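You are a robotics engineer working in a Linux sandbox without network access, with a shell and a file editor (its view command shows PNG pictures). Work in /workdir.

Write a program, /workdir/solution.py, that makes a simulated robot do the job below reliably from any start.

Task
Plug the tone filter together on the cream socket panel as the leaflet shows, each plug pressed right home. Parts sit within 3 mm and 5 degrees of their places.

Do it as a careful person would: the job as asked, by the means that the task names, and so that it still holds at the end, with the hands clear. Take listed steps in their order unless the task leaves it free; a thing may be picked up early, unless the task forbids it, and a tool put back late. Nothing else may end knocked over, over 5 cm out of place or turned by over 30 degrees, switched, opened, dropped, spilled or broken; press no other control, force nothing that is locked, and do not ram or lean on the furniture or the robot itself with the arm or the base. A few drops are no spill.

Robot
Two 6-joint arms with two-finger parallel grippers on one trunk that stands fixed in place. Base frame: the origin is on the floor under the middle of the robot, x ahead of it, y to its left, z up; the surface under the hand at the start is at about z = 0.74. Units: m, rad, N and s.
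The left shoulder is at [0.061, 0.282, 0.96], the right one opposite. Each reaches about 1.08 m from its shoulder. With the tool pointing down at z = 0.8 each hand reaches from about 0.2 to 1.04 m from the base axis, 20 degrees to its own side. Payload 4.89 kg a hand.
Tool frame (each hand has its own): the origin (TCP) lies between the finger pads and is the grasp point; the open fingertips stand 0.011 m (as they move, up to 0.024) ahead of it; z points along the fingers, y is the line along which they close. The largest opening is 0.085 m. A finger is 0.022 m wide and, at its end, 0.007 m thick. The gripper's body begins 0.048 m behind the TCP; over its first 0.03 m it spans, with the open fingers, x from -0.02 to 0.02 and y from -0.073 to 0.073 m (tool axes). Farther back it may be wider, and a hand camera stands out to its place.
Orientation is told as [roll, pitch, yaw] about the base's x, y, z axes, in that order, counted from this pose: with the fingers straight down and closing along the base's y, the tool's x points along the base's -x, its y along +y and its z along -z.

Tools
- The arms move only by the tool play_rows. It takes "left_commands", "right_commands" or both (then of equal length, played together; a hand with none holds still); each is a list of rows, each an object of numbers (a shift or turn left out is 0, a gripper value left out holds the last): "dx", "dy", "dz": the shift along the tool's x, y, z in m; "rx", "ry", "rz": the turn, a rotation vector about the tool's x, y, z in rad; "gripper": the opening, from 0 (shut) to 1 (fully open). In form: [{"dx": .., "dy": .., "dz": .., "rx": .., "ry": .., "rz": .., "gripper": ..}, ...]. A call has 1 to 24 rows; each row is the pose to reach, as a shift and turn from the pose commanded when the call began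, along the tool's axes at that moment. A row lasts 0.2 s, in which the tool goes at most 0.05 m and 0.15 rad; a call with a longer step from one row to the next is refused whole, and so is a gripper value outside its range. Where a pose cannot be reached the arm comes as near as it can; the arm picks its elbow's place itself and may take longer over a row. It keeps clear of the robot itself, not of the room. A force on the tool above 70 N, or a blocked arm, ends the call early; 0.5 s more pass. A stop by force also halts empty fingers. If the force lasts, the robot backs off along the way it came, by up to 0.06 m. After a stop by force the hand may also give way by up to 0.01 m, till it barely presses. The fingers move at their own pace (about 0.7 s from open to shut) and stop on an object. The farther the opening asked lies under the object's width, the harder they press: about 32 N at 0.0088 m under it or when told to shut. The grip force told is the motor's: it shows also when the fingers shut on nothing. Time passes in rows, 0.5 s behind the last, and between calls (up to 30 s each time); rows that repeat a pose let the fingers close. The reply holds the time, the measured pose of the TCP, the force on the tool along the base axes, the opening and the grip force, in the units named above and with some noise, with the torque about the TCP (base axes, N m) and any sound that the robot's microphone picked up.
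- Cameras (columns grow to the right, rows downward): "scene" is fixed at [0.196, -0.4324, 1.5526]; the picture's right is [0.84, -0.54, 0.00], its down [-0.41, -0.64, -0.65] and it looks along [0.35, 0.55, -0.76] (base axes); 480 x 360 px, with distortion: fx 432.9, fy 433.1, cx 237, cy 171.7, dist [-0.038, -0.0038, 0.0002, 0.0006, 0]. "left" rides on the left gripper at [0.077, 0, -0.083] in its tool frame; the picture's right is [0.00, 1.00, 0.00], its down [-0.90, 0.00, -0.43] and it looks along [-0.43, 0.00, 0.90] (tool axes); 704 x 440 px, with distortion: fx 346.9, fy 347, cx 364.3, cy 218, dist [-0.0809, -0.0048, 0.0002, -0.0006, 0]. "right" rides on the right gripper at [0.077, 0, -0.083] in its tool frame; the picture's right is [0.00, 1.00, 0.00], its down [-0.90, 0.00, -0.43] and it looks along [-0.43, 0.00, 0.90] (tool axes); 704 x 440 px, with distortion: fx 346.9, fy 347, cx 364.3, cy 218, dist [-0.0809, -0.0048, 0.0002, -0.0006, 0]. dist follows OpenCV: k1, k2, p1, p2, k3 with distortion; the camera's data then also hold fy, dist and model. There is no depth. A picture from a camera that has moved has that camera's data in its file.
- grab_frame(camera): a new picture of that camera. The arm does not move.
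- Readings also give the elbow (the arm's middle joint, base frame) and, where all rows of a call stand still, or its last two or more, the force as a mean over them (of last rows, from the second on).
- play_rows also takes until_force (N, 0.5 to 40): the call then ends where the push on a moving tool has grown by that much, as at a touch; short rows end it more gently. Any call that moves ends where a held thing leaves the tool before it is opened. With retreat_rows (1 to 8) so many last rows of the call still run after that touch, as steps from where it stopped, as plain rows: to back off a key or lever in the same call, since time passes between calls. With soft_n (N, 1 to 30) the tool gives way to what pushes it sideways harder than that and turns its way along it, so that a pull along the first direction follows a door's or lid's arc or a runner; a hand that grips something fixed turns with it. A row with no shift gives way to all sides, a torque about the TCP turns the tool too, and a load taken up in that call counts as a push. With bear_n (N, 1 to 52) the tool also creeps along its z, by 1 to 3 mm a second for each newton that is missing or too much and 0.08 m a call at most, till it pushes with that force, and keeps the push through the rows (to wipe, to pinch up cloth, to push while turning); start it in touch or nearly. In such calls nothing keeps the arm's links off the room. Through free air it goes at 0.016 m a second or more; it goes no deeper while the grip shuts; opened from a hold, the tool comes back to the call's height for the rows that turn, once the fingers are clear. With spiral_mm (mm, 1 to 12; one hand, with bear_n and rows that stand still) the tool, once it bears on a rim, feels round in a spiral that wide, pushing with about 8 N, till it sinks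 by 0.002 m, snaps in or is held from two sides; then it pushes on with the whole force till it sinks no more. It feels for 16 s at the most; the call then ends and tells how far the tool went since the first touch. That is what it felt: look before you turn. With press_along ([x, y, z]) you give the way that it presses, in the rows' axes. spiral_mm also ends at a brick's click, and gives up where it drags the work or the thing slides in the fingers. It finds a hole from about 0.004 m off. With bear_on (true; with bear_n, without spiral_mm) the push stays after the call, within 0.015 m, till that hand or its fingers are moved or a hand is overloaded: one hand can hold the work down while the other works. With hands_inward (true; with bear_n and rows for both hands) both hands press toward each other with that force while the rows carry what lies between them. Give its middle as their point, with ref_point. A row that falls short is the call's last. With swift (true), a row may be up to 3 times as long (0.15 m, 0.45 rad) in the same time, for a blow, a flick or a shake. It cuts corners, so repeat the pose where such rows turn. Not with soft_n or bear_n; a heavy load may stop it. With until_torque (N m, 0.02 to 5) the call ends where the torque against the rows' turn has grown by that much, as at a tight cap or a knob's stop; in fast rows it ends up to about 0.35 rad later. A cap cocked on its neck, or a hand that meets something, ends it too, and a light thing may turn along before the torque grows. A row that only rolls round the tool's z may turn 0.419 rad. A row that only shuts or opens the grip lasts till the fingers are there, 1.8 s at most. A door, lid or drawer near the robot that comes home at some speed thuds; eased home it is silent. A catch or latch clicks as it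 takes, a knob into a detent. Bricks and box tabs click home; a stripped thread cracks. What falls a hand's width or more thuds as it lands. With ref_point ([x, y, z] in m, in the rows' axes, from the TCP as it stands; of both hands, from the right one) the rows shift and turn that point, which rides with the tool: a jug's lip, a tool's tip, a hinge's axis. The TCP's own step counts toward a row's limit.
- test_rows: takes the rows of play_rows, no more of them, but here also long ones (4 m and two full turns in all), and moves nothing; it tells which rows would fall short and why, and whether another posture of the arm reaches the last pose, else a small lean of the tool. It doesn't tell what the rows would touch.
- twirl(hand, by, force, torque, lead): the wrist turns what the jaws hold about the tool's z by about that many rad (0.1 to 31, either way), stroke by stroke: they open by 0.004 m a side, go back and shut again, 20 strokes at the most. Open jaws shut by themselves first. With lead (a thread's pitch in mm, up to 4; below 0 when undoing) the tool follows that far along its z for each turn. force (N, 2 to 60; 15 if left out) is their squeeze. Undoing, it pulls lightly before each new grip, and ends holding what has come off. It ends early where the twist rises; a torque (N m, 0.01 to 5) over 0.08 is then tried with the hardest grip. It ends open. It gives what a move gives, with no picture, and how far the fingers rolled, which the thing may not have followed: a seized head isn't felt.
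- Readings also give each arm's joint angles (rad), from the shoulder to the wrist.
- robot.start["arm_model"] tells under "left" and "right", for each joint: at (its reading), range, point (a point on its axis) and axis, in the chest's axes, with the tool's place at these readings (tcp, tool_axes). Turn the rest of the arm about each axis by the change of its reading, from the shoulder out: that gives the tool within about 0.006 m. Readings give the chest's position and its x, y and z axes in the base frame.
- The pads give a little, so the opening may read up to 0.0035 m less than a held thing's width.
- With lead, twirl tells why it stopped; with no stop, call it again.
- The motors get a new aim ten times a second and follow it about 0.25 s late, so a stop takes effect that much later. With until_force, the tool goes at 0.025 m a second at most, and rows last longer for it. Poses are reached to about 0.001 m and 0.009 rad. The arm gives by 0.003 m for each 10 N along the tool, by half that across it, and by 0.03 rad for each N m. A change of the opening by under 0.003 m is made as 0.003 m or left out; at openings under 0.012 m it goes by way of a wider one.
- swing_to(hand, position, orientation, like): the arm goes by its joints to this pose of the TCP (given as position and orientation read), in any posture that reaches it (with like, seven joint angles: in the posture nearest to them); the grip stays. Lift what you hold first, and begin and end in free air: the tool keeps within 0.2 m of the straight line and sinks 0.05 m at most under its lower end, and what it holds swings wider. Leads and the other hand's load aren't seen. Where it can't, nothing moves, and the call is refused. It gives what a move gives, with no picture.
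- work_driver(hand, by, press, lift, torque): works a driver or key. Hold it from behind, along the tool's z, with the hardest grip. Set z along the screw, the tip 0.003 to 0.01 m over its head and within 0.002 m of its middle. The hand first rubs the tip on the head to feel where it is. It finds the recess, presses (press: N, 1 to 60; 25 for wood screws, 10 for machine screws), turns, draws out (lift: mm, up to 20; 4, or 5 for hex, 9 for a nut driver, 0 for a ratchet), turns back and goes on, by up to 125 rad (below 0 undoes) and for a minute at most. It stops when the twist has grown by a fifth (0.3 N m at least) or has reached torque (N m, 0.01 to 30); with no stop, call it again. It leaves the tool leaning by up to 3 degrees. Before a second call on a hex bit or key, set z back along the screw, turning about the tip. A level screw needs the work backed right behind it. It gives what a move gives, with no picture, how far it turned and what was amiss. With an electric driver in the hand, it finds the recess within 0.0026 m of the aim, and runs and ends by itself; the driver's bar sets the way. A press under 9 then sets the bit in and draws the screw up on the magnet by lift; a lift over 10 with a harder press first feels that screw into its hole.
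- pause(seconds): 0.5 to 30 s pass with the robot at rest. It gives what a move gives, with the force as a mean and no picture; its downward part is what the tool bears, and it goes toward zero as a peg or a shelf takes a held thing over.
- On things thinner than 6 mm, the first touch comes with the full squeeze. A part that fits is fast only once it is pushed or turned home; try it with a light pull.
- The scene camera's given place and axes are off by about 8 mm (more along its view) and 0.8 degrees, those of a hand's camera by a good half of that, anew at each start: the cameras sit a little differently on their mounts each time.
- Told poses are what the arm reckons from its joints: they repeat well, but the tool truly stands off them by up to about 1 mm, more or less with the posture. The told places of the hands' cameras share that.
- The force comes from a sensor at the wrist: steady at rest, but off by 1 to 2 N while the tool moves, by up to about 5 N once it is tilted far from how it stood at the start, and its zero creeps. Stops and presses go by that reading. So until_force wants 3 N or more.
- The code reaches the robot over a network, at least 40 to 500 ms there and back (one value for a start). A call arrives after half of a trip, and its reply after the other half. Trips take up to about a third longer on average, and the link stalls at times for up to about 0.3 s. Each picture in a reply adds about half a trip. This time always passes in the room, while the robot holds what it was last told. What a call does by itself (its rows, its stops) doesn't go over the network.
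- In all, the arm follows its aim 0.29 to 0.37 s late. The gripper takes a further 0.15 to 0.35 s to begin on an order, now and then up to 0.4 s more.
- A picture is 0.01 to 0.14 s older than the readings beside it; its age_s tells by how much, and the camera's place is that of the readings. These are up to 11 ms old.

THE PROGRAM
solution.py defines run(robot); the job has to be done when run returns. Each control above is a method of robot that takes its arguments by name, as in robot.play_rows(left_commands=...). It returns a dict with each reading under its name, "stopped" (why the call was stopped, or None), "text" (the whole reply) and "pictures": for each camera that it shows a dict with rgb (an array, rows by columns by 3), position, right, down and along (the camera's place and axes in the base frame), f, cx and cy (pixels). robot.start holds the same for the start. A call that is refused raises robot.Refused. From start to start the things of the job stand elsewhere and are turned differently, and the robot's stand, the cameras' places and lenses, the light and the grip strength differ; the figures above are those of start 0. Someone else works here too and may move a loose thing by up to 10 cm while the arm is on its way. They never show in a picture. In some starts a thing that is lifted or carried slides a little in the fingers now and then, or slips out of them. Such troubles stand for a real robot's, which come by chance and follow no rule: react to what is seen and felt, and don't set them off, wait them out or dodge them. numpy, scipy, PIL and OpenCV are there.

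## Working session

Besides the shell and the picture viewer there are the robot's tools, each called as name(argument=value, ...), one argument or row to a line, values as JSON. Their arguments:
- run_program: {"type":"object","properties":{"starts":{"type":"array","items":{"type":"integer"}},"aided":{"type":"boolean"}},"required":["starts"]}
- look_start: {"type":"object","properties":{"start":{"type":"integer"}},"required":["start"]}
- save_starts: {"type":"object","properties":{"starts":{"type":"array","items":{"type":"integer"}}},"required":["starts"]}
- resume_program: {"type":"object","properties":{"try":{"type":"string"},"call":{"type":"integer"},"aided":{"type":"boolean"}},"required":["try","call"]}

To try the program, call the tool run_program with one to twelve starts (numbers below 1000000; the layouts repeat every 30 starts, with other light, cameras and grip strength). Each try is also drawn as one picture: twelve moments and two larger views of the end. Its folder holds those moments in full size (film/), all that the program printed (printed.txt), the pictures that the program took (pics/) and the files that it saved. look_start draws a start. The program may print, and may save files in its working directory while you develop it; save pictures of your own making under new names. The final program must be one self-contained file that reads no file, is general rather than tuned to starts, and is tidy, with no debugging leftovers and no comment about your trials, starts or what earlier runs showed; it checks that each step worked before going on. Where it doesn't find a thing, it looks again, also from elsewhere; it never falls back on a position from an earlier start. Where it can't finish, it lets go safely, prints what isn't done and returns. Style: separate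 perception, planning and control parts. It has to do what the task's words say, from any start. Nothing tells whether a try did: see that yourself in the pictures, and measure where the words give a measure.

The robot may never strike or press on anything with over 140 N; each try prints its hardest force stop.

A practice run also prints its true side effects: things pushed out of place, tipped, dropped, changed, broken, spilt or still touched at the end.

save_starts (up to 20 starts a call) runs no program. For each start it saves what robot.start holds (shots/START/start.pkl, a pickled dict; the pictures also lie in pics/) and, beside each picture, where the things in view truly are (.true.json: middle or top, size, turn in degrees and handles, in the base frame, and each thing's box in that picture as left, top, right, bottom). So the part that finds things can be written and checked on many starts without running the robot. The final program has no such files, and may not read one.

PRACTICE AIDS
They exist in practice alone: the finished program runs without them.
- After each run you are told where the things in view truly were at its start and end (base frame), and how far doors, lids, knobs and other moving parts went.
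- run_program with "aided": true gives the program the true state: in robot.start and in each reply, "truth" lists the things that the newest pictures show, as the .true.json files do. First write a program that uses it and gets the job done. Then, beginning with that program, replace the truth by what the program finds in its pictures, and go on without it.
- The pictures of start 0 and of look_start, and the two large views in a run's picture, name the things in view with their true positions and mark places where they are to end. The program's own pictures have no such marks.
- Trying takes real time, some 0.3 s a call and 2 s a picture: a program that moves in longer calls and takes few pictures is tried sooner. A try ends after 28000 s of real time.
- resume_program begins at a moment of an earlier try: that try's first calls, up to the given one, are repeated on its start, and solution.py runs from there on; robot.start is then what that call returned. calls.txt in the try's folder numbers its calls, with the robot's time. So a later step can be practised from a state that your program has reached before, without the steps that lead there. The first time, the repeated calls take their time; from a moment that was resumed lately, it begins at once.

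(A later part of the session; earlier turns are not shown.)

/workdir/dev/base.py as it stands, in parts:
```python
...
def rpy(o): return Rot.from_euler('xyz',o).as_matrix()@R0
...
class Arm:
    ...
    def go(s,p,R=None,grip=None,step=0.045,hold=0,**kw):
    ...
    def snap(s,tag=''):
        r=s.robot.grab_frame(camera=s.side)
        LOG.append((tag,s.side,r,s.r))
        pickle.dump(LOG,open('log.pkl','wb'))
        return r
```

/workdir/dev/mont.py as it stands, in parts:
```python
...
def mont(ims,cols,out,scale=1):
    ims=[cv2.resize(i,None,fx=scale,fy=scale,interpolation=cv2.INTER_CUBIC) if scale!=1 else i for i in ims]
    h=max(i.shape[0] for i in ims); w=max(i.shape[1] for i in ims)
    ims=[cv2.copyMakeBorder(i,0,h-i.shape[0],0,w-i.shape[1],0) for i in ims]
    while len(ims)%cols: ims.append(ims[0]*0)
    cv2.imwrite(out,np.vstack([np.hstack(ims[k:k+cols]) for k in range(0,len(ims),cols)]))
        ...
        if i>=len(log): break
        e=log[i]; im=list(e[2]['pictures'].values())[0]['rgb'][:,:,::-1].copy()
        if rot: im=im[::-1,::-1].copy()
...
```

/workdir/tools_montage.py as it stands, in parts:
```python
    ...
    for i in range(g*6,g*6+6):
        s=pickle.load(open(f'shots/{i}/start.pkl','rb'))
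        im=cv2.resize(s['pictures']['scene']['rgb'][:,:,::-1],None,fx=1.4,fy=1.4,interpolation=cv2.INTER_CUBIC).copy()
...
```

View /workdir/tmp/m1.png

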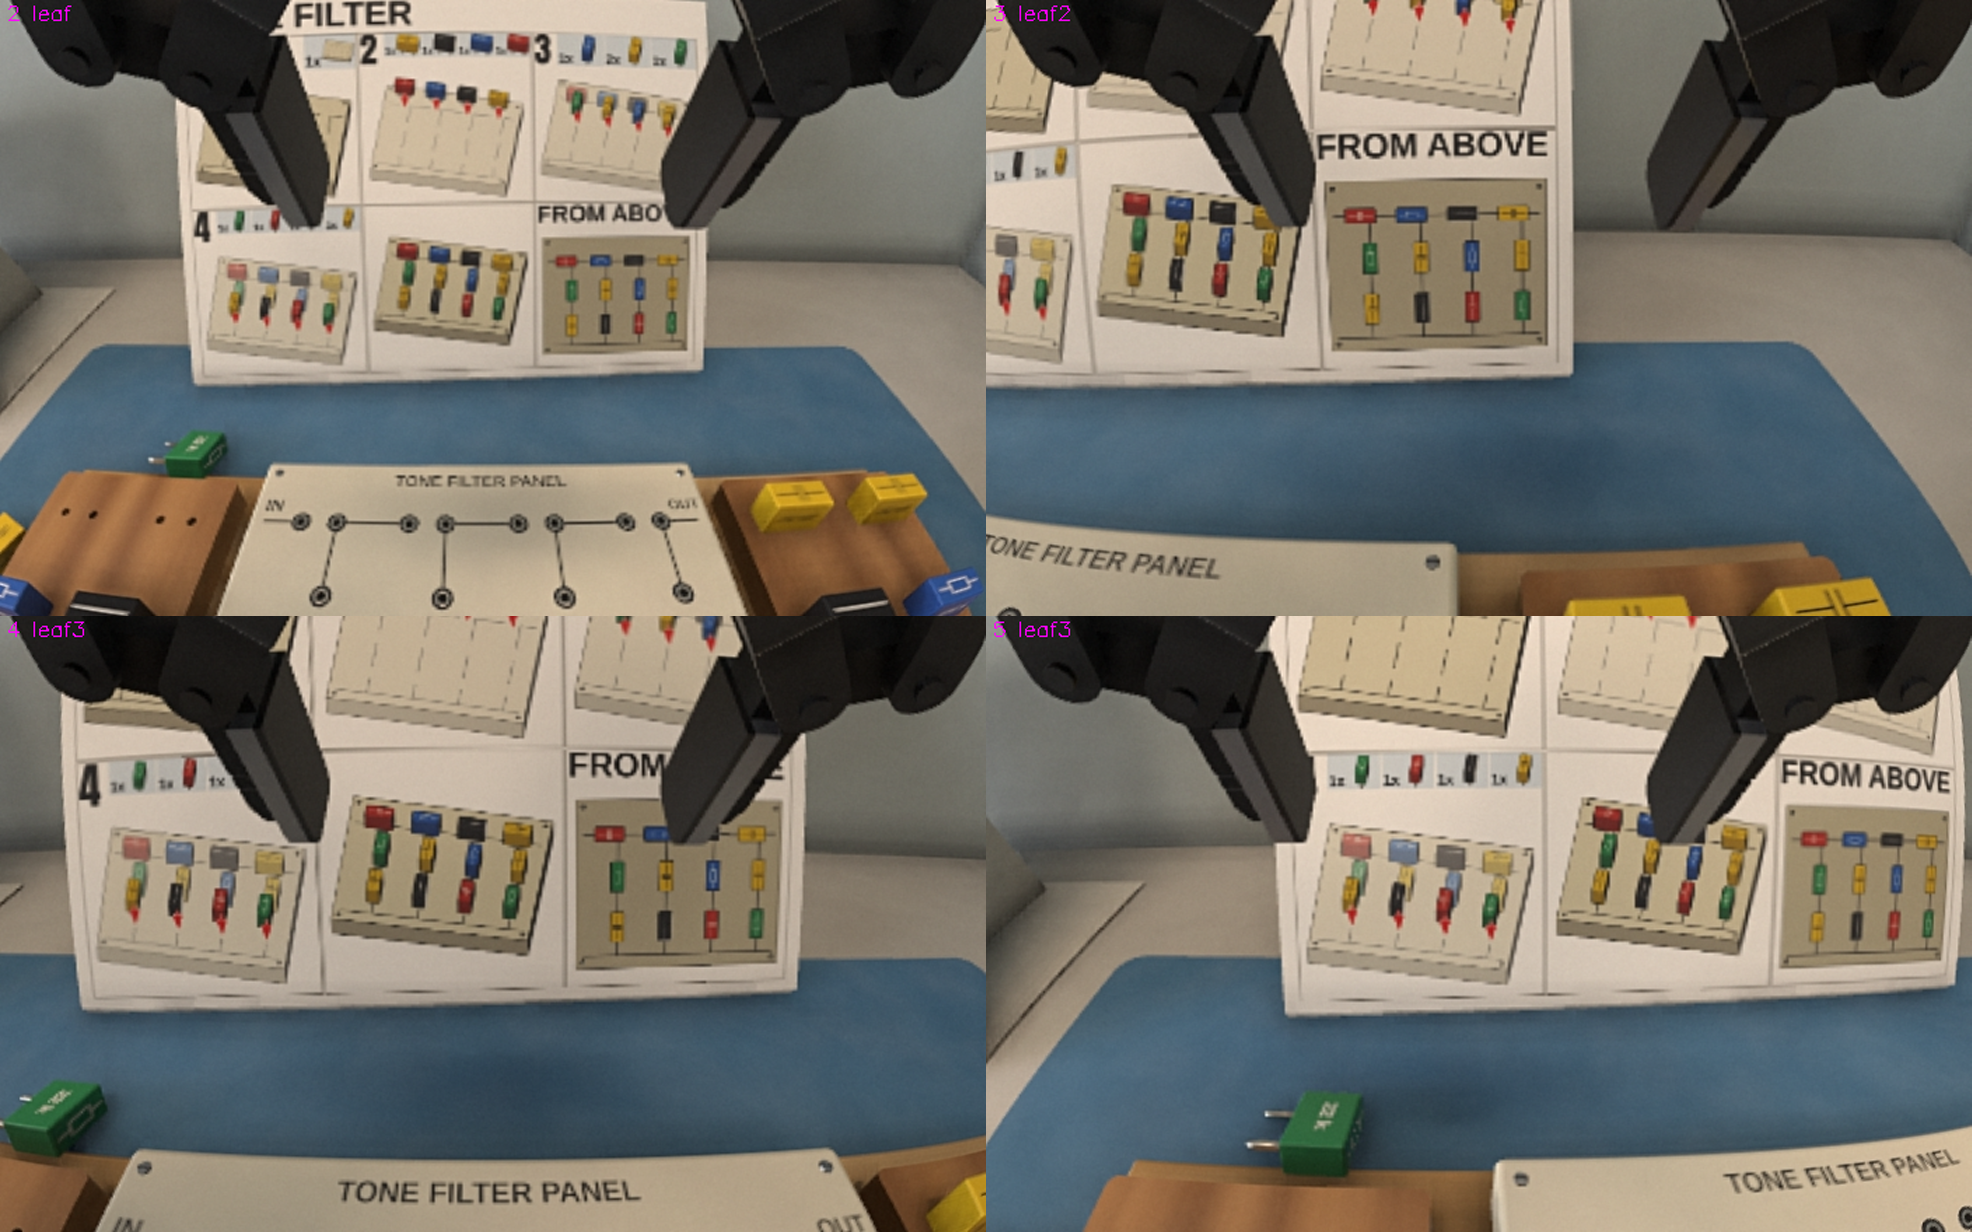

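View /workdir/tmp/m.png

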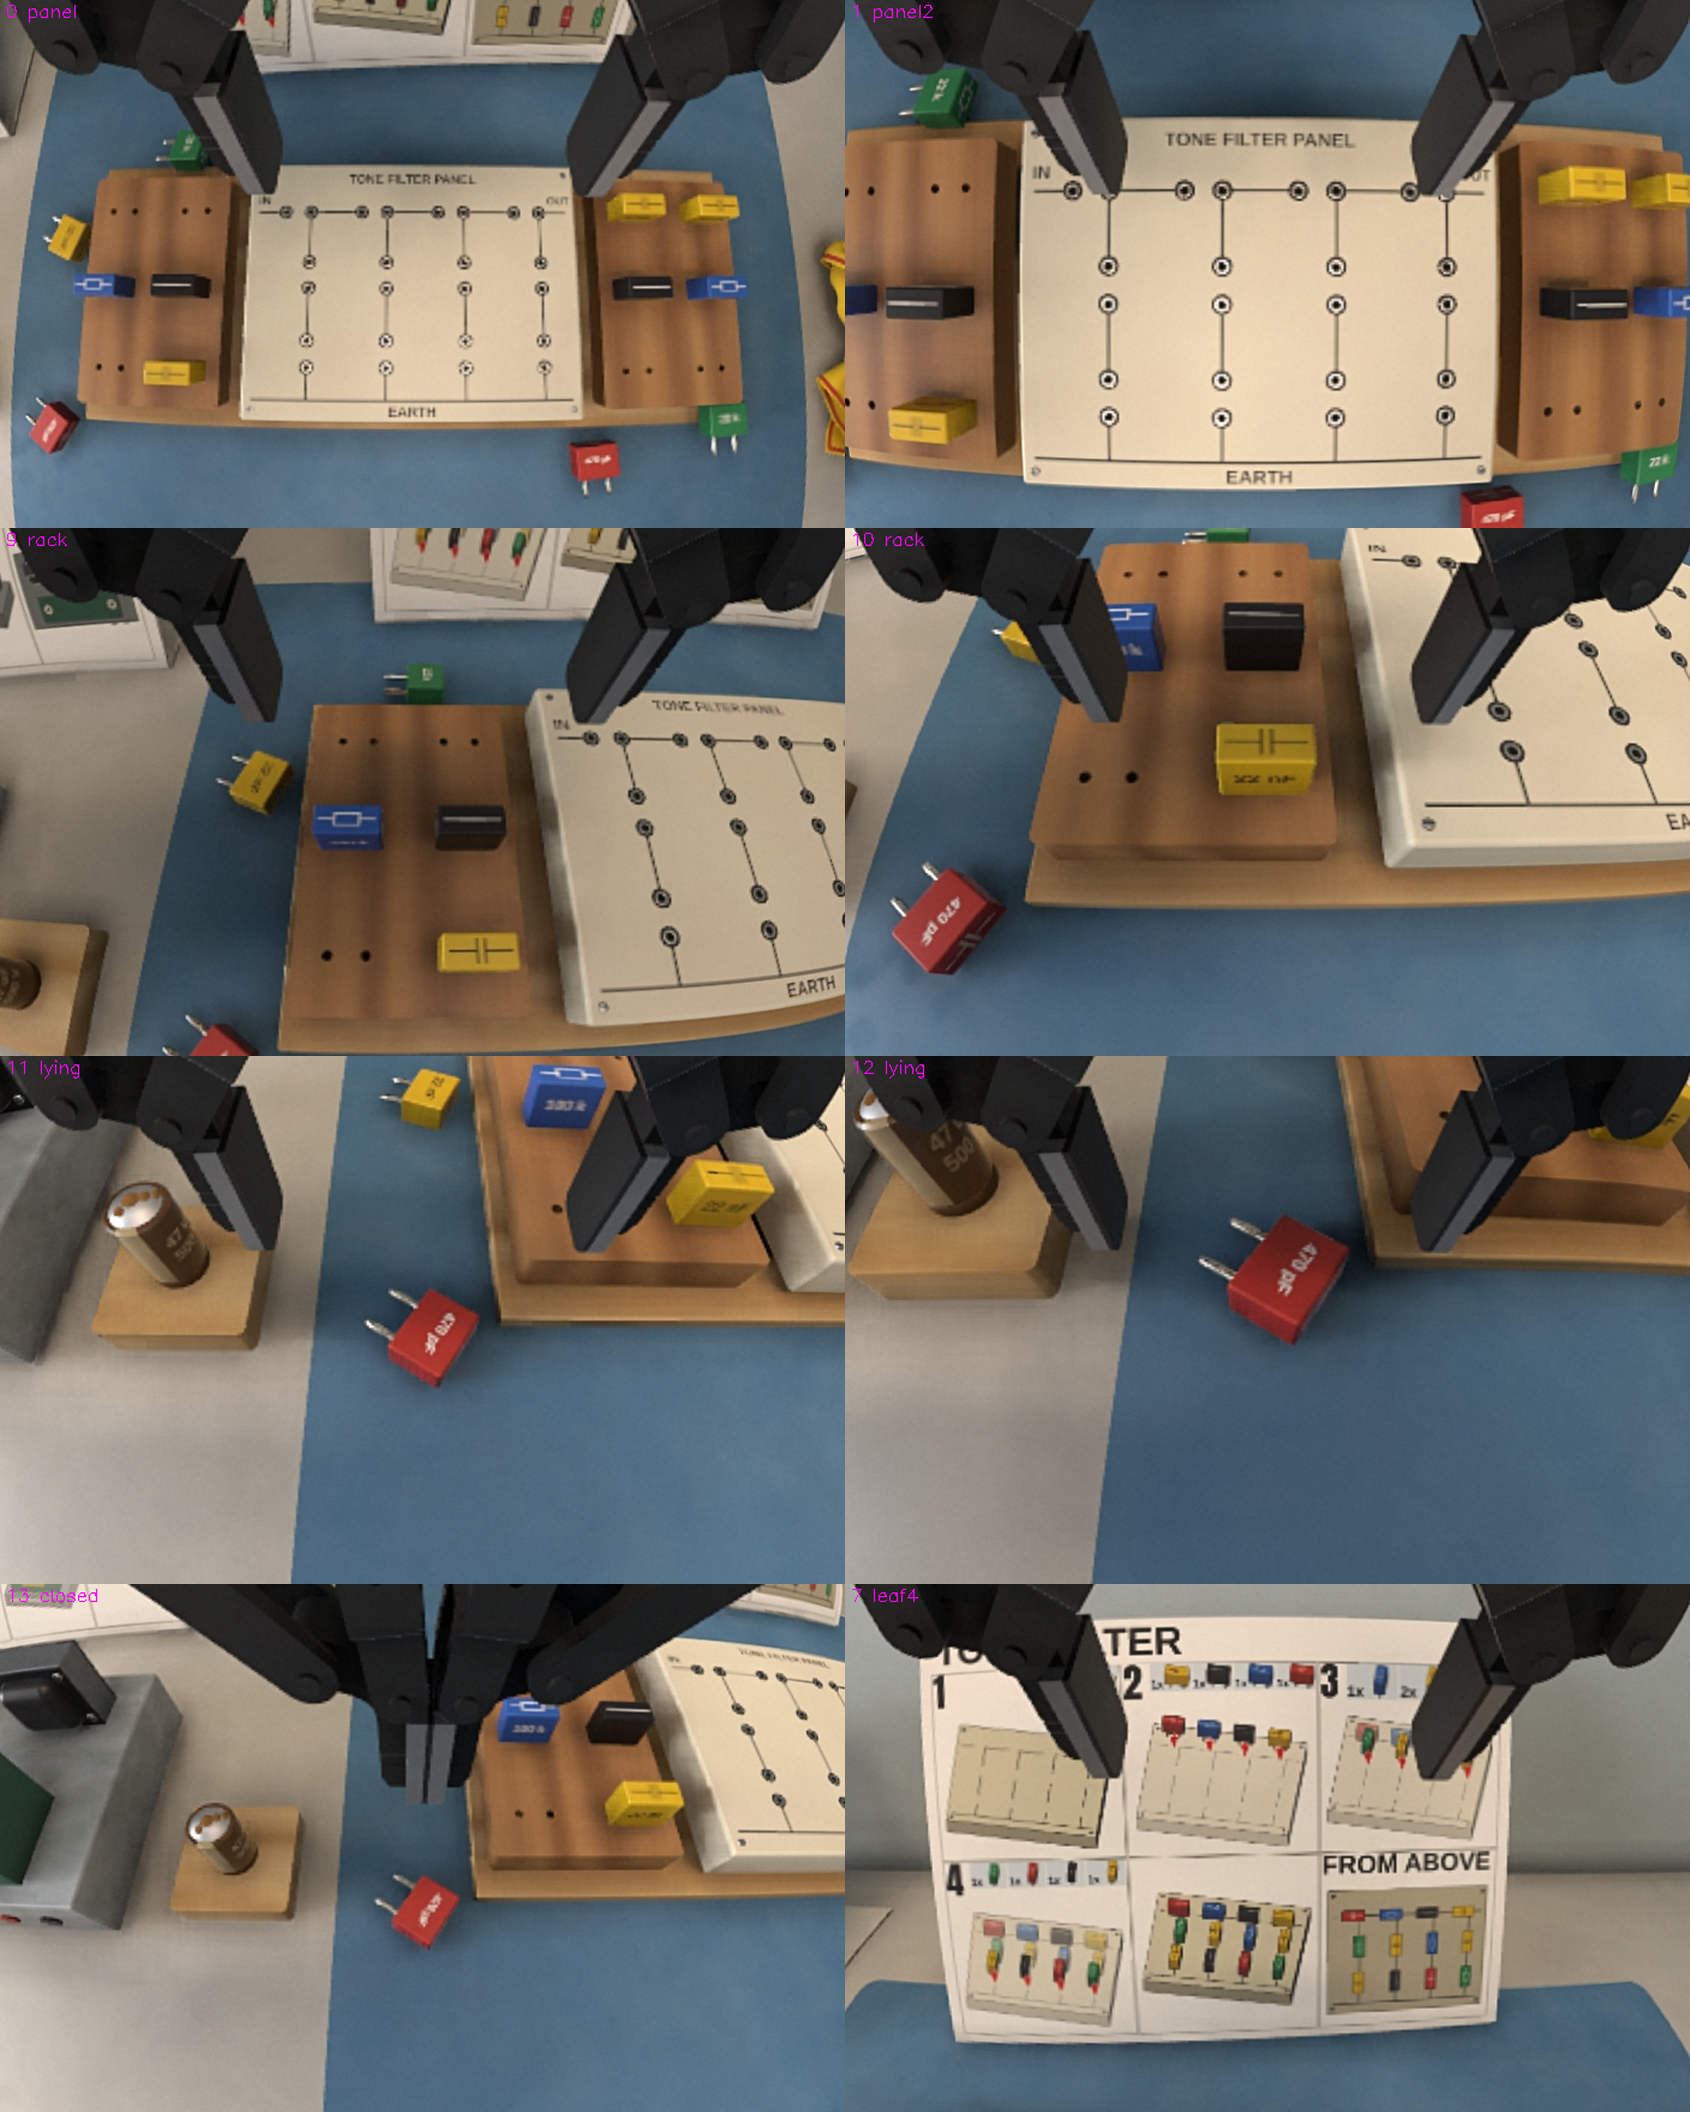

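```bash
cd /workdir; cat > dev/cam0.py <<'E'
import numpy as np, cv2
def proj(pic,P):
    R=np.array([pic['right'],pic['down'],pic['along']]); 
    c=(np.asarray(P)-pic['position'])@R.T
    x=c[...,0]/c[...,2]; y=c[...,1]/c[...,2]
    k1,k2,p1,p2,k3=pic['dist']; r2=x*x+y*y; g=1+k1*r2+k2*r2*r2
    xd=x*g+2*p1*x*y+p2*(r2+2*x*x); yd=y*g+p1*(r2+2*y*y)+2*p2*x*y
    uv=np.stack([pic['f']*xd+pic['cx'],pic['fy']*yd+pic['cy']],-1)
    uv[(c[...,2]<0.01)|(r2>2.5)]=-10
    return uv
def rect(pic,o,ex,ey,w,h):
    g=np.asarray(o)+np.arange(w)[None,:,None]*np.asarray(ex)+np.arange(h)[:,None,None]*np.asarray(ey)
    uv=proj(pic,g).astype(np.float32)
    return cv2.remap(np.ascontiguousarray(pic['rgb'][:,:,::-1]),uv[...,0],uv[...,1],cv2.INTER_CUBIC)
E
python3 - <<'E'
import sys; sys.path.insert(0,'dev')
from cam0 import *; from mont import mont
import pickle,json
ims=[]
for i in range(30):
    s=pickle.load(open(f'shots/{i}/start.pkl','rb'))
    al=[]
    for c in ['scene','left','right']: al+=json.load(open(f'shots/{i}/pics/000_{c}.true.json'))['things']
    for t in al:
        if t['name']=='black link plug': org=np.array([t['centre'][0],t['centre'][1]-0.172,0]);break
    if i<4: print([(c,p['f'],p['fy'],p['cx'],p['cy'],p['dist']) for c,p in s['pictures'].items()])
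    a=np.radians(-3); ey=np.array([-np.sin(a),np.cos(a),0]); ex=np.array([np.cos(a),np.sin(a),0])
    up=ex*np.sin(0.5)+np.array([0,0,1])*np.cos(0.5)
    o=org+[0.2,-0.005,0.74]+up*0.16-ey*0.04
    row=[rect(s['pictures'][c],o,-ey*0.001,-up*0.001,200,170) for c in ['scene','right']]
    im=np.hstack(row); cv2.putText(im,str(i),(4,14),0,0.5,(255,0,255),1); ims.append(im)
mont(ims,5,'tmp/m.png')
E
```

```text
[('scene', 432.9, 433.1, 237.0, 171.7, array([-0.038 , -0.0038,  0.0002,  0.0006,  0.    ])), ('right', 346.9, 347.0, 364.3, 218.0, array([-0.0809, -0.0048,  0.0002, -0.0006,  0.    ])), ('left', 346.9, 347.0, 364.3, 218.0, array([-0.0809, -0.0048,  0.0002, -0.0006,  0.    ]))]
[('scene', 391.5, 391.6, 237.0, 171.7, array([-0.038 , -0.0038,  0.0002,  0.0006,  0.    ])), ('right', 346.9, 347.0, 364.3, 218.0, array([-0.0809, -0.0048,  0.0002, -0.0006,  0.    ])), ('left', 346.9, 347.0, 364.3, 218.0, array([-0.0809, -0.0048,  0.0002, -0.0006,  0.    ]))]
[('scene', 480.6, 480.8, 237.0, 171.7, array([-0.038 , -0.0038,  0.0002,  0.0006,  0.    ])), ('right', 346.9, 347.0, 364.3, 218.0, array([-0.0809, -0.0048,  0.0002, -0.0006,  0.    ])), ('left', 346.9, 347.0, 364.3, 218.0, array([-0.0809, -0.0048,  0.0002, -0.0006,  0.    ]))]
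[('scene', 480.6, 480.8, 237.0, 171.7, array([-0.038 , -0.0038,  0.0002,  0.0006,  0.    ])), ('right', 346.9, 347.0, 364.3, 218.0, array([-0.0809, -0.0048,  0.0002, -0.0006,  0.    ])), ('left', 346.9, 347.0, 364.3, 218.0, array([-0.0809, -0.0048,  0.0002, -0.0006,  0.    ]))]
```

View /workdir/tmp/m.png

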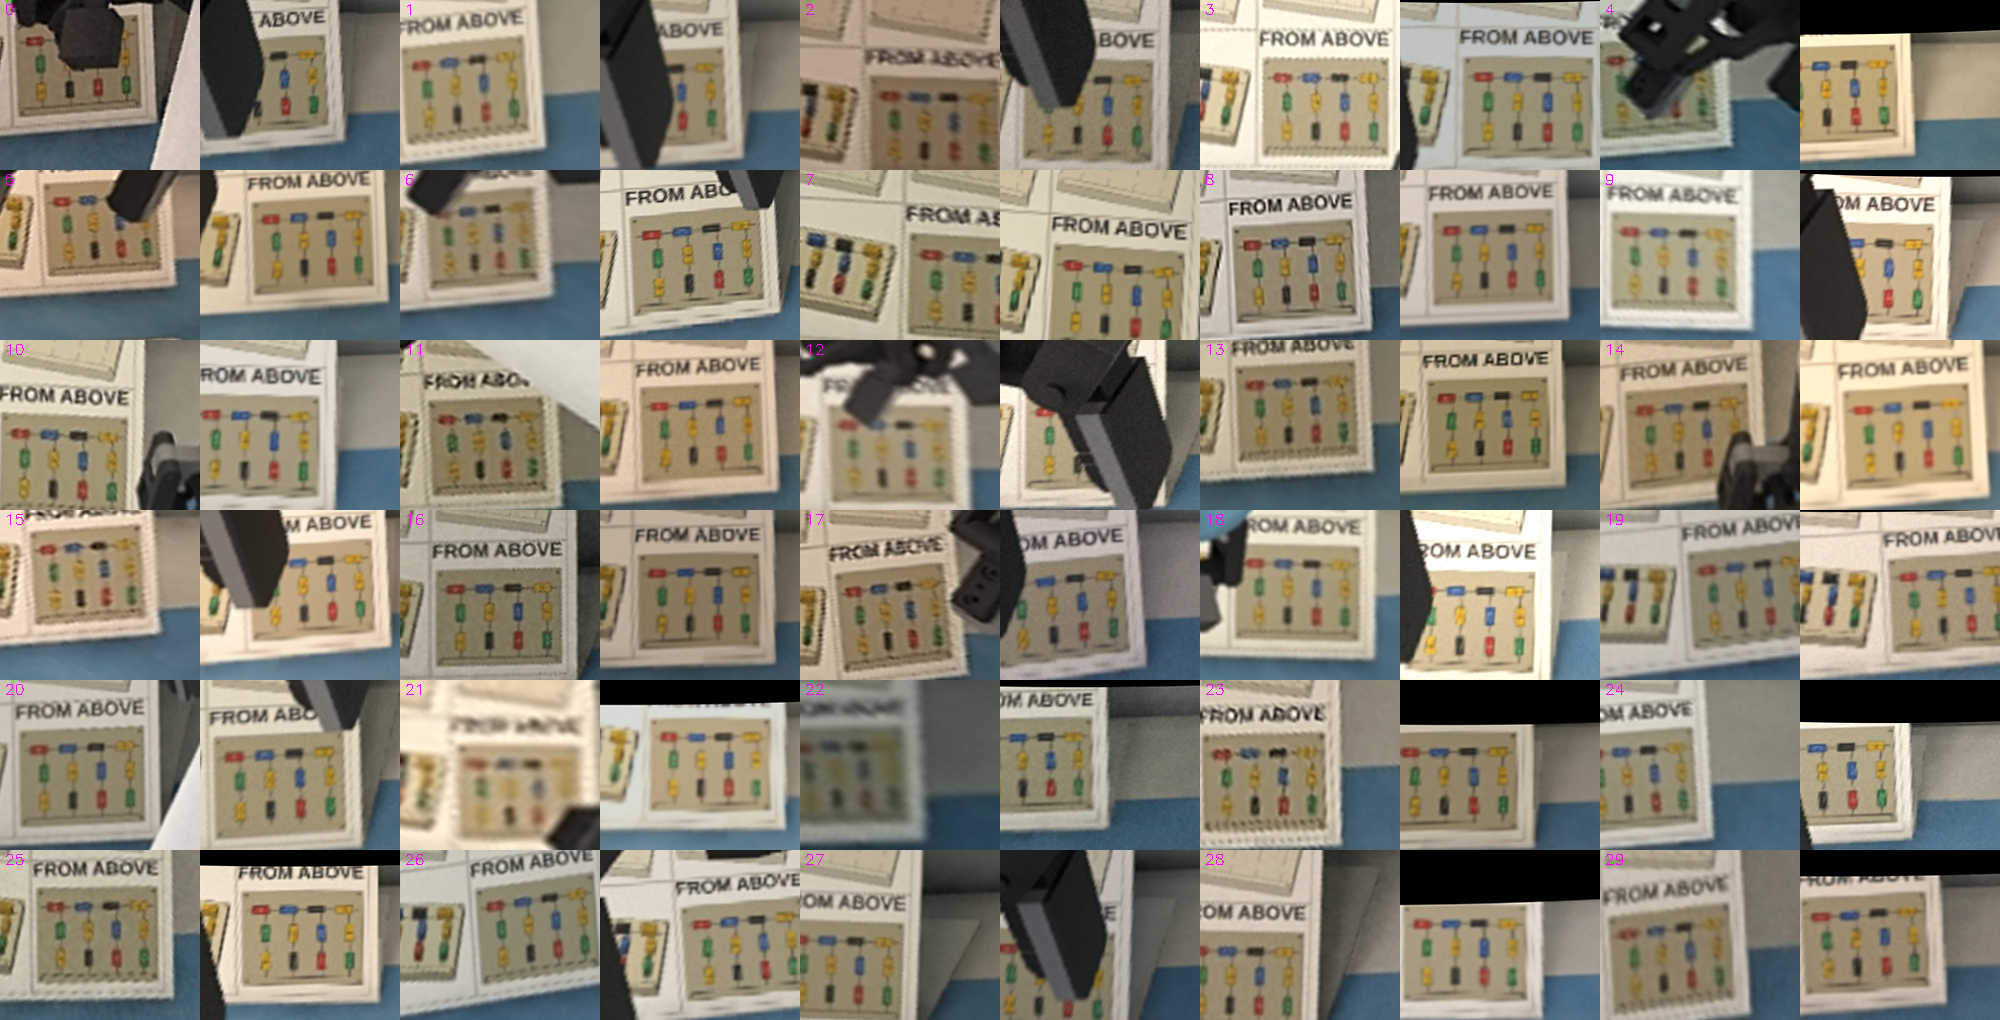

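```bash
cd /workdir; python3 - <<'E'
import sys; sys.path.insert(0,'dev')
from cam0 import *; from mont import mont
import pickle,json
log=pickle.load(open('runs/004_start0/log.pkl','rb'))
o=np.array([0.585,-0.005,0.782])
ims=[]
for i in [0,1,9]:
    p=log[i][2]['pictures']['left']
    im=rect(p,o+[0.12,0.3,0],[0,-0.0004,0],[-0.0004,0,0],1500,600)
    for y in np.arange(-0.28,0.29,0.02):
        u=int(round((0.3-y)/0.0004)); cv2.line(im,(u,0),(u,8),(255,0,255)); cv2.putText(im,f'{y*1000:.0f}',(u-12,20),0,0.35,(255,0,255))
    for x in np.arange(-0.1,0.11,0.02):
        v=int(round((0.12-x)/0.0004)); cv2.line(im,(0,v),(8,v),(255,0,255)); cv2.putText(im,f'{x*1000:.0f}',(10,v+3),0,0.35,(255,0,255))
    ims.append(im)
mont(ims,1,'tmp/m.png')
print(log[0][2]['truth'])
print(log[0][2]['taken'])
E
```

```text
[{'name': 'red capacitor plug', 'centre': [0.473, 0.302, 0.748], 'size': [0.034, 0.016, 0.042], 'yaw': -33.0, 'tilt': 90, 'foot_top_z': [0.74, 0.756]}, {'name': 'blue resistor plug', 'centre': [0.585, 0.229, 0.775], 'size': [0.034, 0.016, 0.042], 'yaw': -90.0, 'tilt': 0, 'foot_top_z': [0.754, 0.796]}, {'name': 'black link plug', 'centre': [0.585, 0.167, 0.775], 'size': [0.034, 0.016, 0.042], 'yaw': -90.0, 'tilt': 0, 'foot_top_z': [0.754, 0.796]}, {'name': 'yellow capacitor plug', 'centre': [0.523, 0.167, 0.775], 'size': [0.034, 0.016, 0.042], 'yaw': -90.0, 'tilt': 0, 'foot_top_z': [0.754, 0.796]}, {'name': 'green resistor plug', 'centre': [0.706, 0.194, 0.753], 'size': [0.034, 0.016, 0.042], 'yaw': -2.0, 'tilt': 90, 'foot_top_z': [0.74, 0.766]}, {'name': 'yellow capacitor plug', 'centre': [0.633, 0.3, 0.748], 'size': [0.034, 0.016, 0.042], 'yaw': -22.0, 'tilt': 90, 'foot_top_z': [0.74, 0.756]}, {'name': 'blue resistor plug', 'centre': [0.585, -0.239, 0.775], 'size': [0.034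, 0.016, 0.042], 'yaw': -90.0, 'tilt': 0, 'foot_top_z': [0.754, 0.796]}, {'name': 'yellow capacitor plug', 'centre': [0.647, -0.177, 0.775], 'size': [0.034, 0.016, 0.042], 'yaw': -90.0, 'tilt': 0, 'foot_top_z': [0.754, 0.796]}, {'name': 'yellow capacitor plug', 'centre': [0.647, -0.239, 0.775], 'size': [0.034, 0.016, 0.042], 'yaw': -90.0, 'tilt': 0, 'foot_top_z': [0.754, 0.796]}, {'name': 'black link plug', 'centre': [0.585, -0.177, 0.775], 'size': [0.034, 0.016, 0.042], 'yaw': -90.0, 'tilt': 0, 'foot_top_z': [0.754, 0.796]}, {'name': 'red capacitor plug', 'centre': [0.444, -0.151, 0.748], 'size': [0.034, 0.016, 0.042], 'yaw': 95.0, 'tilt': 90, 'foot_top_z': [0.74, 0.756]}, {'name': 'green resistor plug', 'centre': [0.473, -0.258, 0.757], 'size': [0.034, 0.016, 0.042], 'yaw': 91.0, 'tilt': 90, 'foot_top_z': [0.749, 0.765]}, {'name': 'cream socket panel', 'centre': [0.585, -0.005, 0.766], 'size': [0.247, 0.19, 0.034], 'yaw': -90.0, 'tilt': 0, 'foot_top_z': [0.749, 0.783]}, {'name': 'plug-in kit board', 'centre': [0.585, -0.005, 0.755], 'size': [0.54, 0.216, 0.03], 'yaw': -90.0, 'tilt': 0, 'foot_top_z': [0.74, 0.77]}, {'name': 'yellow duster', 'centre': [0.545, -0.456, 0.758], 'corners': [[0.432, -0.469, 0.752], [0.633, -0.507, 0.752], [0.624, -0.389, 0.755], [0.438, -0.383, 0.742]], 'top_z': 0.805, 'own_corners': [[0.592, -0.43, 0.741], [0.633, -0.507, 0.752], [0.457, -0.463, 0.741], [0.438, -0.383, 0.742]], 'lies_open': 0.24}, {'name': 'tone filter leaflet', 'centre': [0.887, 0.02, 0.873], 'size': [0.42, 0.193, 0.265], 'yaw': -87.0, 'tilt': 0, 'foot_top_z': [0.74, 1.005]}]
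```

View /workdir/tmp/m.png

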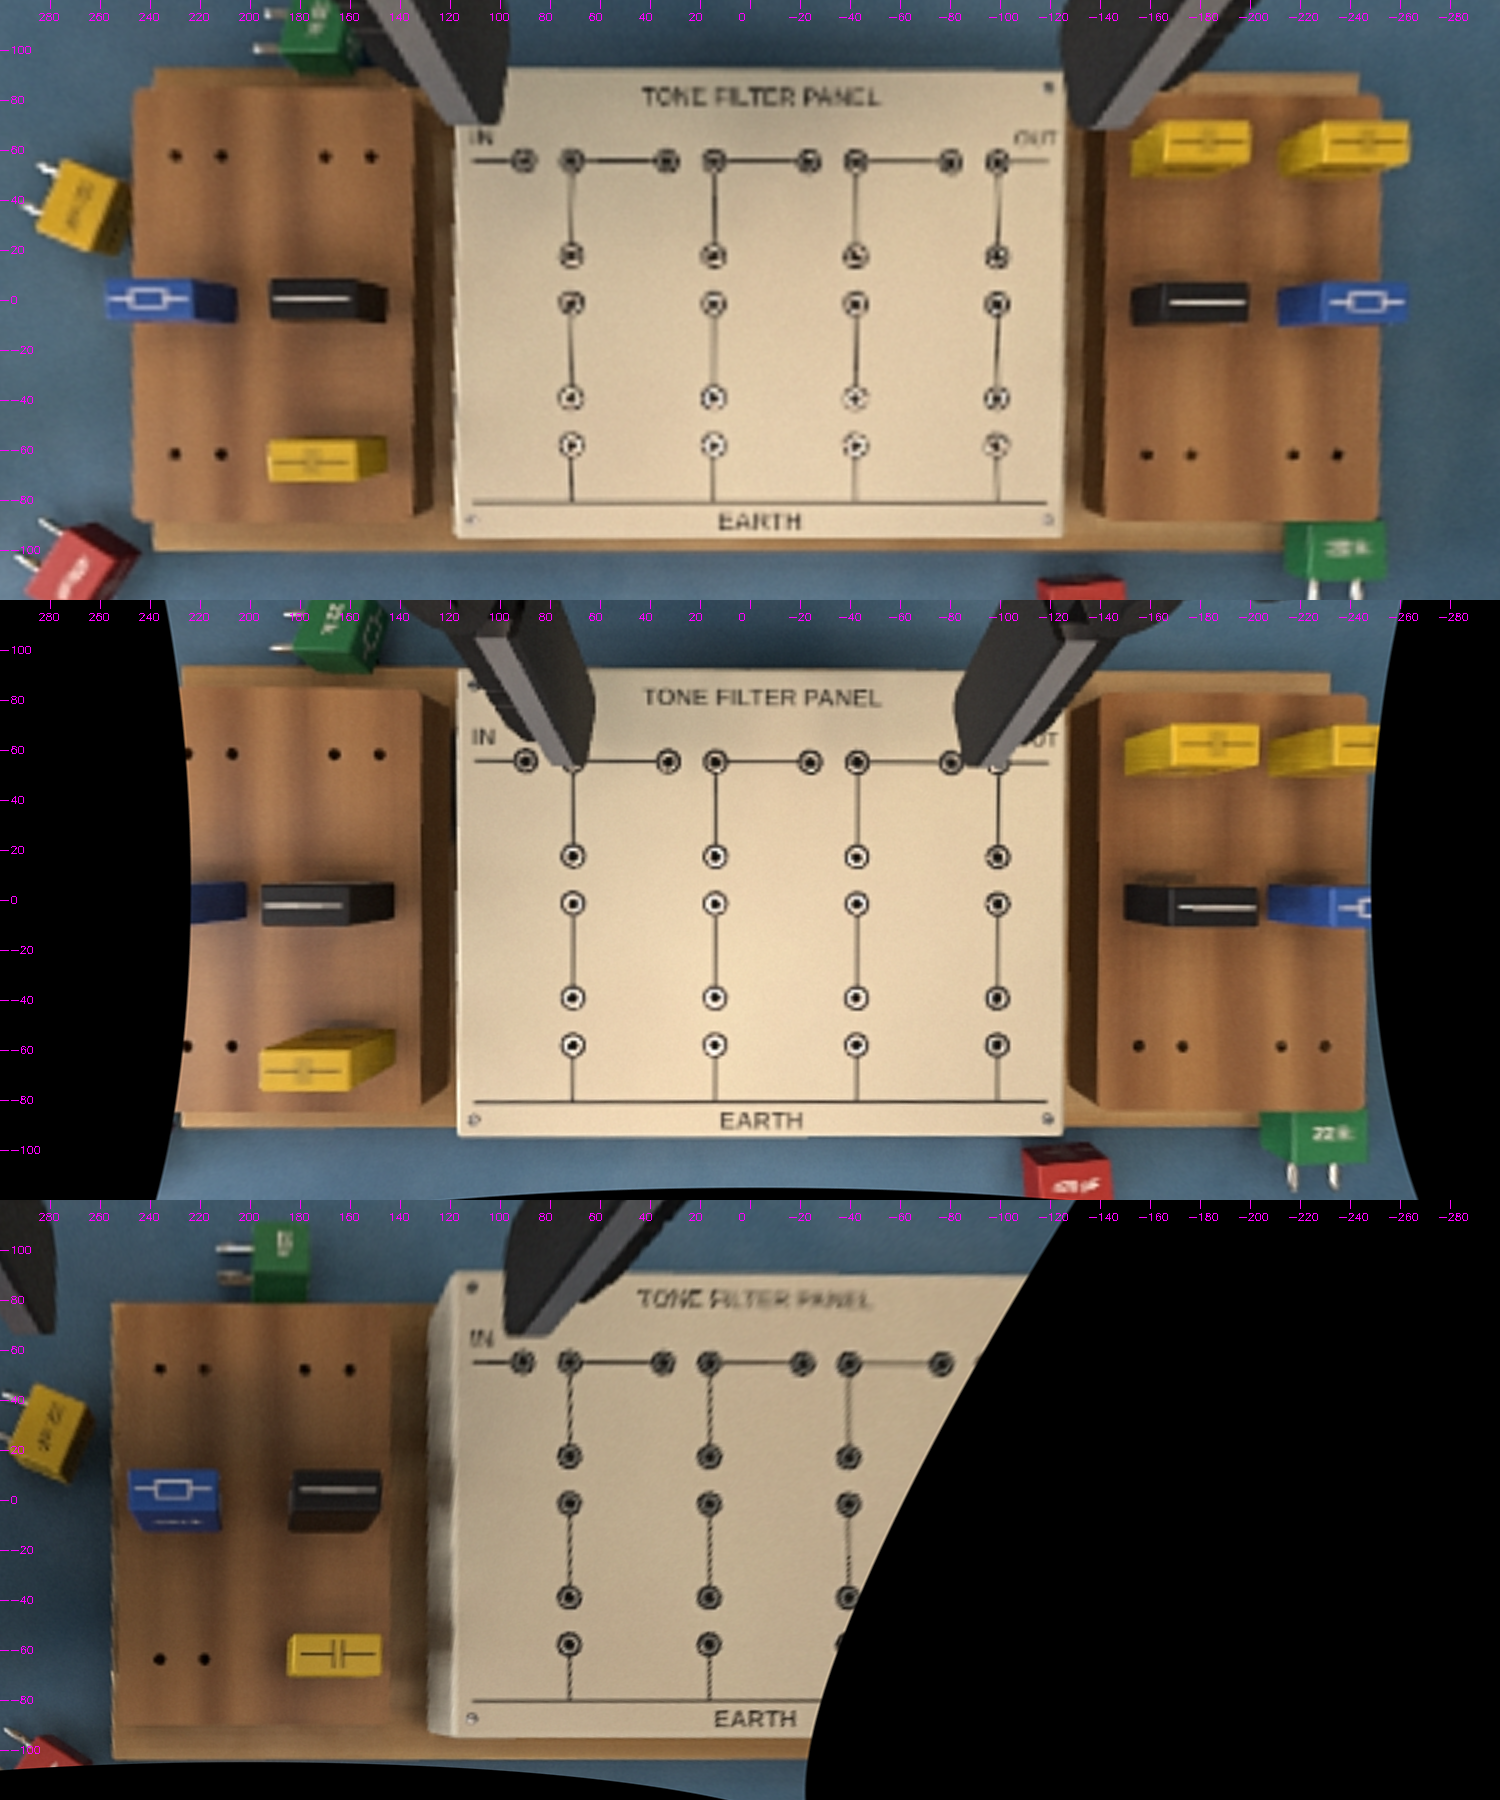

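```bash
cd /workdir; cat > dev/e2.py <<'E'
def run(robot):
    L=Arm(robot,'left'); Rr=Arm(robot,'right')
    o=np.array([0.585,-0.005,0])
    def plugs(r,near):
        for t in r['truth']:
            if 'plug' in t['name'] and np.linalg.norm(np.array(t['centre'][:2])-near[:2])<0.03: print('   TRUE',t)
    Rr.go(o+[0.0,-0.3,0.92],rpy([0,0,0]))
    Ry=rpy([0,0,-np.pi/2])
    L.go(o+[0,0.172,0.86],Ry,grip=0.4); L.snap('above')
    L.go(o+[0,0.172,0.80],Ry); L.snap('down')
    L.go(L.p,grip=0,hold=4); plugs(L.snap('grip'),L.p)
    for k in range(5):
        L.go(L.p+[0,0,0.004],hold=2); 
    plugs(L.snap('lift'),L.p)
    L.go(L.p+[0,0,0.04]); plugs(L.snap('lift'),L.p)
    tgt=o+[0.057,-0.0285,0]
    L.go(tgt+[0,0,0.86]); L.go(tgt+[0,0,0.835]); plugs(L.snap('over'),L.p)
    for off in [(0.003,0),(0.002,0),(0,0.003),(0,0.002),(0.0,0.001)]:
        print('OFFSET',off)
        L.go(tgt+[off[0],off[1],0.832],hold=1)
        L.go(tgt+[off[0],off[1],0.820],step=0.002,until_force=4)
        L.go(L.p,hold=2)
        plugs(L.snap('touch'),L.p)
        L.go(L.p+[0,0,0.012])
    L.go(tgt+[0,0,0.832],hold=1)
    for z in np.arange(0.829,0.799,-0.002):
        L.go(tgt+[0,0,z],hold=2)
        if 'sound' in L.r['text'] or 'click' in L.r['text']: print(L.r['text'], L.r.keys())
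    plugs(L.snap('home'),L.p)
    L.go(L.p,grip=0.35,hold=4)
    L.go(L.p+[0,0,0.06]); plugs(L.snap('home'),L.p)
E
cat dev/base.py dev/e2.py > solution.py
```

```text
(no output)
```

run_program(
  starts=[0],
  aided=true,
)

```text
start 0: the program ran to its end; ended at 71 s after 63 calls; force stops 0; side effects: none; picture: runs/005_start0/film.png
truly, at the start (base frame, m): red capacitor plug middle [0.473, 0.302, 0.748], turned -33.0 degrees; blue resistor plug middle [0.585, 0.229, 0.775], turned -90.0 degrees; black link plug middle [0.585, 0.167, 0.775], turned -90.0 degrees; yellow capacitor plug middle [0.523, 0.167, 0.775], turned -90.0 degrees; green resistor plug middle [0.706, 0.194, 0.753], turned -2.0 degrees; yellow capacitor plug middle [0.633, 0.3, 0.748], turned -22.0 degrees; blue resistor plug middle [0.585, -0.239, 0.775], turned -90.0 degrees; yellow capacitor plug middle [0.647, -0.177, 0.775], turned -90.0 degrees; yellow capacitor plug middle [0.647, -0.239, 0.775], turned -90.0 degrees; black link plug middle [0.585, -0.177, 0.775], turned -90.0 degrees; red capacitor plug middle [0.444, -0.151, 0.748], turned 95.0 degrees; green resistor plug middle [0.473, -0.258, 0.757], turned 91.0 degrees; bulged capacitor middle [0.5, 0.41, 0.775], turned -90.0 degrees; steel thumb nut middle [0.495, 0.533, 0.858], turned -90.0 degrees; small plywood block middle [0.5, 0.41, 0.749], turned -90.0 degrees; yellow duster middle [0.545, -0.456, 0.758], its own corners [[0.592, -0.43, 0.741], [0.633, -0.507, 0.752], [0.457, -0.463, 0.741], [0.438, -0.383, 0.742]], 24% lying open
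truly, at the end (base frame, m): red capacitor plug middle [0.473, 0.302, 0.748], turned -33.0 degrees; blue resistor plug middle [0.585, 0.229, 0.775], turned -90.0 degrees; black link plug middle [0.642, -0.034, 0.788], turned -90.0 degrees; yellow capacitor plug middle [0.523, 0.167, 0.775], turned -90.0 degrees; green resistor plug middle [0.707, 0.194, 0.753], turned -1.0 degrees; yellow capacitor plug middle [0.633, 0.3, 0.748], turned -22.0 degrees; blue resistor plug middle [0.585, -0.239, 0.775], turned -90.0 degrees; yellow capacitor plug middle [0.647, -0.177, 0.775], turned -90.0 degrees; yellow capacitor plug middle [0.647, -0.239, 0.775], turned -90.0 degrees; black link plug middle [0.585, -0.177, 0.775], turned -90.0 degrees; red capacitor plug middle [0.444, -0.151, 0.748], turned 95.0 degrees; green resistor plug middle [0.473, -0.258, 0.757], turned 91.0 degrees; cream socket panel middle [0.585, -0.005, 0.766], turned -90.0 degrees; plug-in kit board middle [0.585, -0.005, 0.755], turned -90.0 degrees; yellow duster middle [0.545, -0.456, 0.758], its own corners [[0.592, -0.43, 0.741], [0.633, -0.507, 0.752], [0.457, -0.463, 0.741], [0.438, -0.383, 0.742]], 24% lying open; tone filter leaflet middle [0.887, 0.02, 0.873], turned -87.0 degrees
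left go [ 0.642  -0.0335  0.823 ] meas [ 0.6417 -0.0334  0.825 ] rerr [-0.002  -0.      0.0018] F [1.1, 1.3, 2.9] w 0.016 31.1 stop None pics [] t 51.7 1.56
left go [ 0.642  -0.0335  0.821 ] meas [ 0.6417 -0.0332  0.8241] rerr [-0.002  -0.      0.0018] F [0.5, 1.1, 5.2] w 0.016 31.8 stop None pics [] t 53.1 1.75
left go [ 0.642  -0.0335  0.819 ] meas [ 0.642  -0.0332  0.8206] rerr [-0.002  -0.      0.0018] F [1.2, 0.5, 2.5] w 0.016 32.2 stop None pics [] t 54.4 2.2
left go [ 0.642  -0.0335  0.817 ] meas [ 0.6416 -0.0334  0.8195] rerr [-0.002  -0.      0.0018] F [1.2, 0.9, 4.7] w 0.016 31.5 stop None pics [] t 55.8 1.59
left go [ 0.642  -0.0335  0.815 ] meas [ 0.6419 -0.0334  0.8188] rerr [-0.002  -0.      0.0018] F [0.4, 1.2, 7.6] w 0.016 31.5 stop None pics [] t 57.2 1.45
left go [ 0.642  -0.0335  0.813 ] meas [ 0.6419 -0.0334  0.8183] rerr [-0.002  -0.      0.0018] F [-0.2, 1.6, 9.9] w 0.016 31.8 stop None pics [] t 58.5 1.4
left go [ 0.642  -0.0335  0.811 ] meas [ 0.6421 -0.0333  0.8174] rerr [-0.002  -0.      0.0018] F [-0.8, 2.2, 13.4] w 0.016 31.5 stop None pics [] t 59.9 1.47
left go [ 0.642  -0.0335  0.809 ] meas [ 0.6421 -0.0333  0.8169] rerr [0.     0.     0.0018] F [-1.5, 2.3, 16.0] w 0.016 31.9 stop None pics [] t 61.3 1.83
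left go [ 0.642  -0.0335  0.807 ] meas [ 0.6418 -0.0333  0.813 ] rerr [0.     0.     0.0018] F [-0.6, 0.9, 10.8] w 0.016 31.6 stop None pics [] t 62.6 1.49
left go [ 0.642  -0.0335  0.805 ] meas [ 0.6418 -0.0333  0.8129] rerr [0.     0.     0.0018] F [-1.7, 1.5, 14.4] w 0.016 32.1 stop None pics [] t 64.0 1.58
left go [ 0.642  -0.0335  0.803 ] meas [ 0.6419 -0.0334  0.8129] rerr [0.002  0.     0.0018] F [-2.7, 2.1, 18.5] w 0.016 32.5 stop None pics [] t 65.3 1.49
left go [ 0.642  -0.0335  0.801 ] meas [ 0.6419 -0.0334  0.8129] rerr [0.002  0.     0.0018] F [-3.7, 2.9, 22.3] w 0.016 32.1 stop None pics [] t 66.7 1.85
   TRUE {'name': 'black link plug', 'centre': [0.642, -0.034, 0.788], 'size': [0.034, 0.016, 0.042], 'yaw': -90.0, 'tilt': 0, 'foot_top_z': [0.766, 0.809]}
left go [ 0.642  -0.0335  0.801 ] meas [ 0.6419 -0.0334  0.813 ] rerr [0.     0.     0.0018] F [0.7, -0.3, -0.3] w 0.03 0.1 stop None pics [] t 69.9 3.32
left go [ 0.642  -0.0335  0.861 ] meas [ 0.6413 -0.033   0.8616] rerr [0.     0.     0.0018] F [-0.1, 0.5, -0.7] w 0.03 0.1 stop None pics [] t 71.0 0.69
   TRUE {'name': 'black link plug', 'centre': [0.642, -0.034, 0.788], 'size': [0.034, 0.016, 0.042], 'yaw': -90.0, 'tilt': 0, 'foot_top_z': [0.767, 0.809]}
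```

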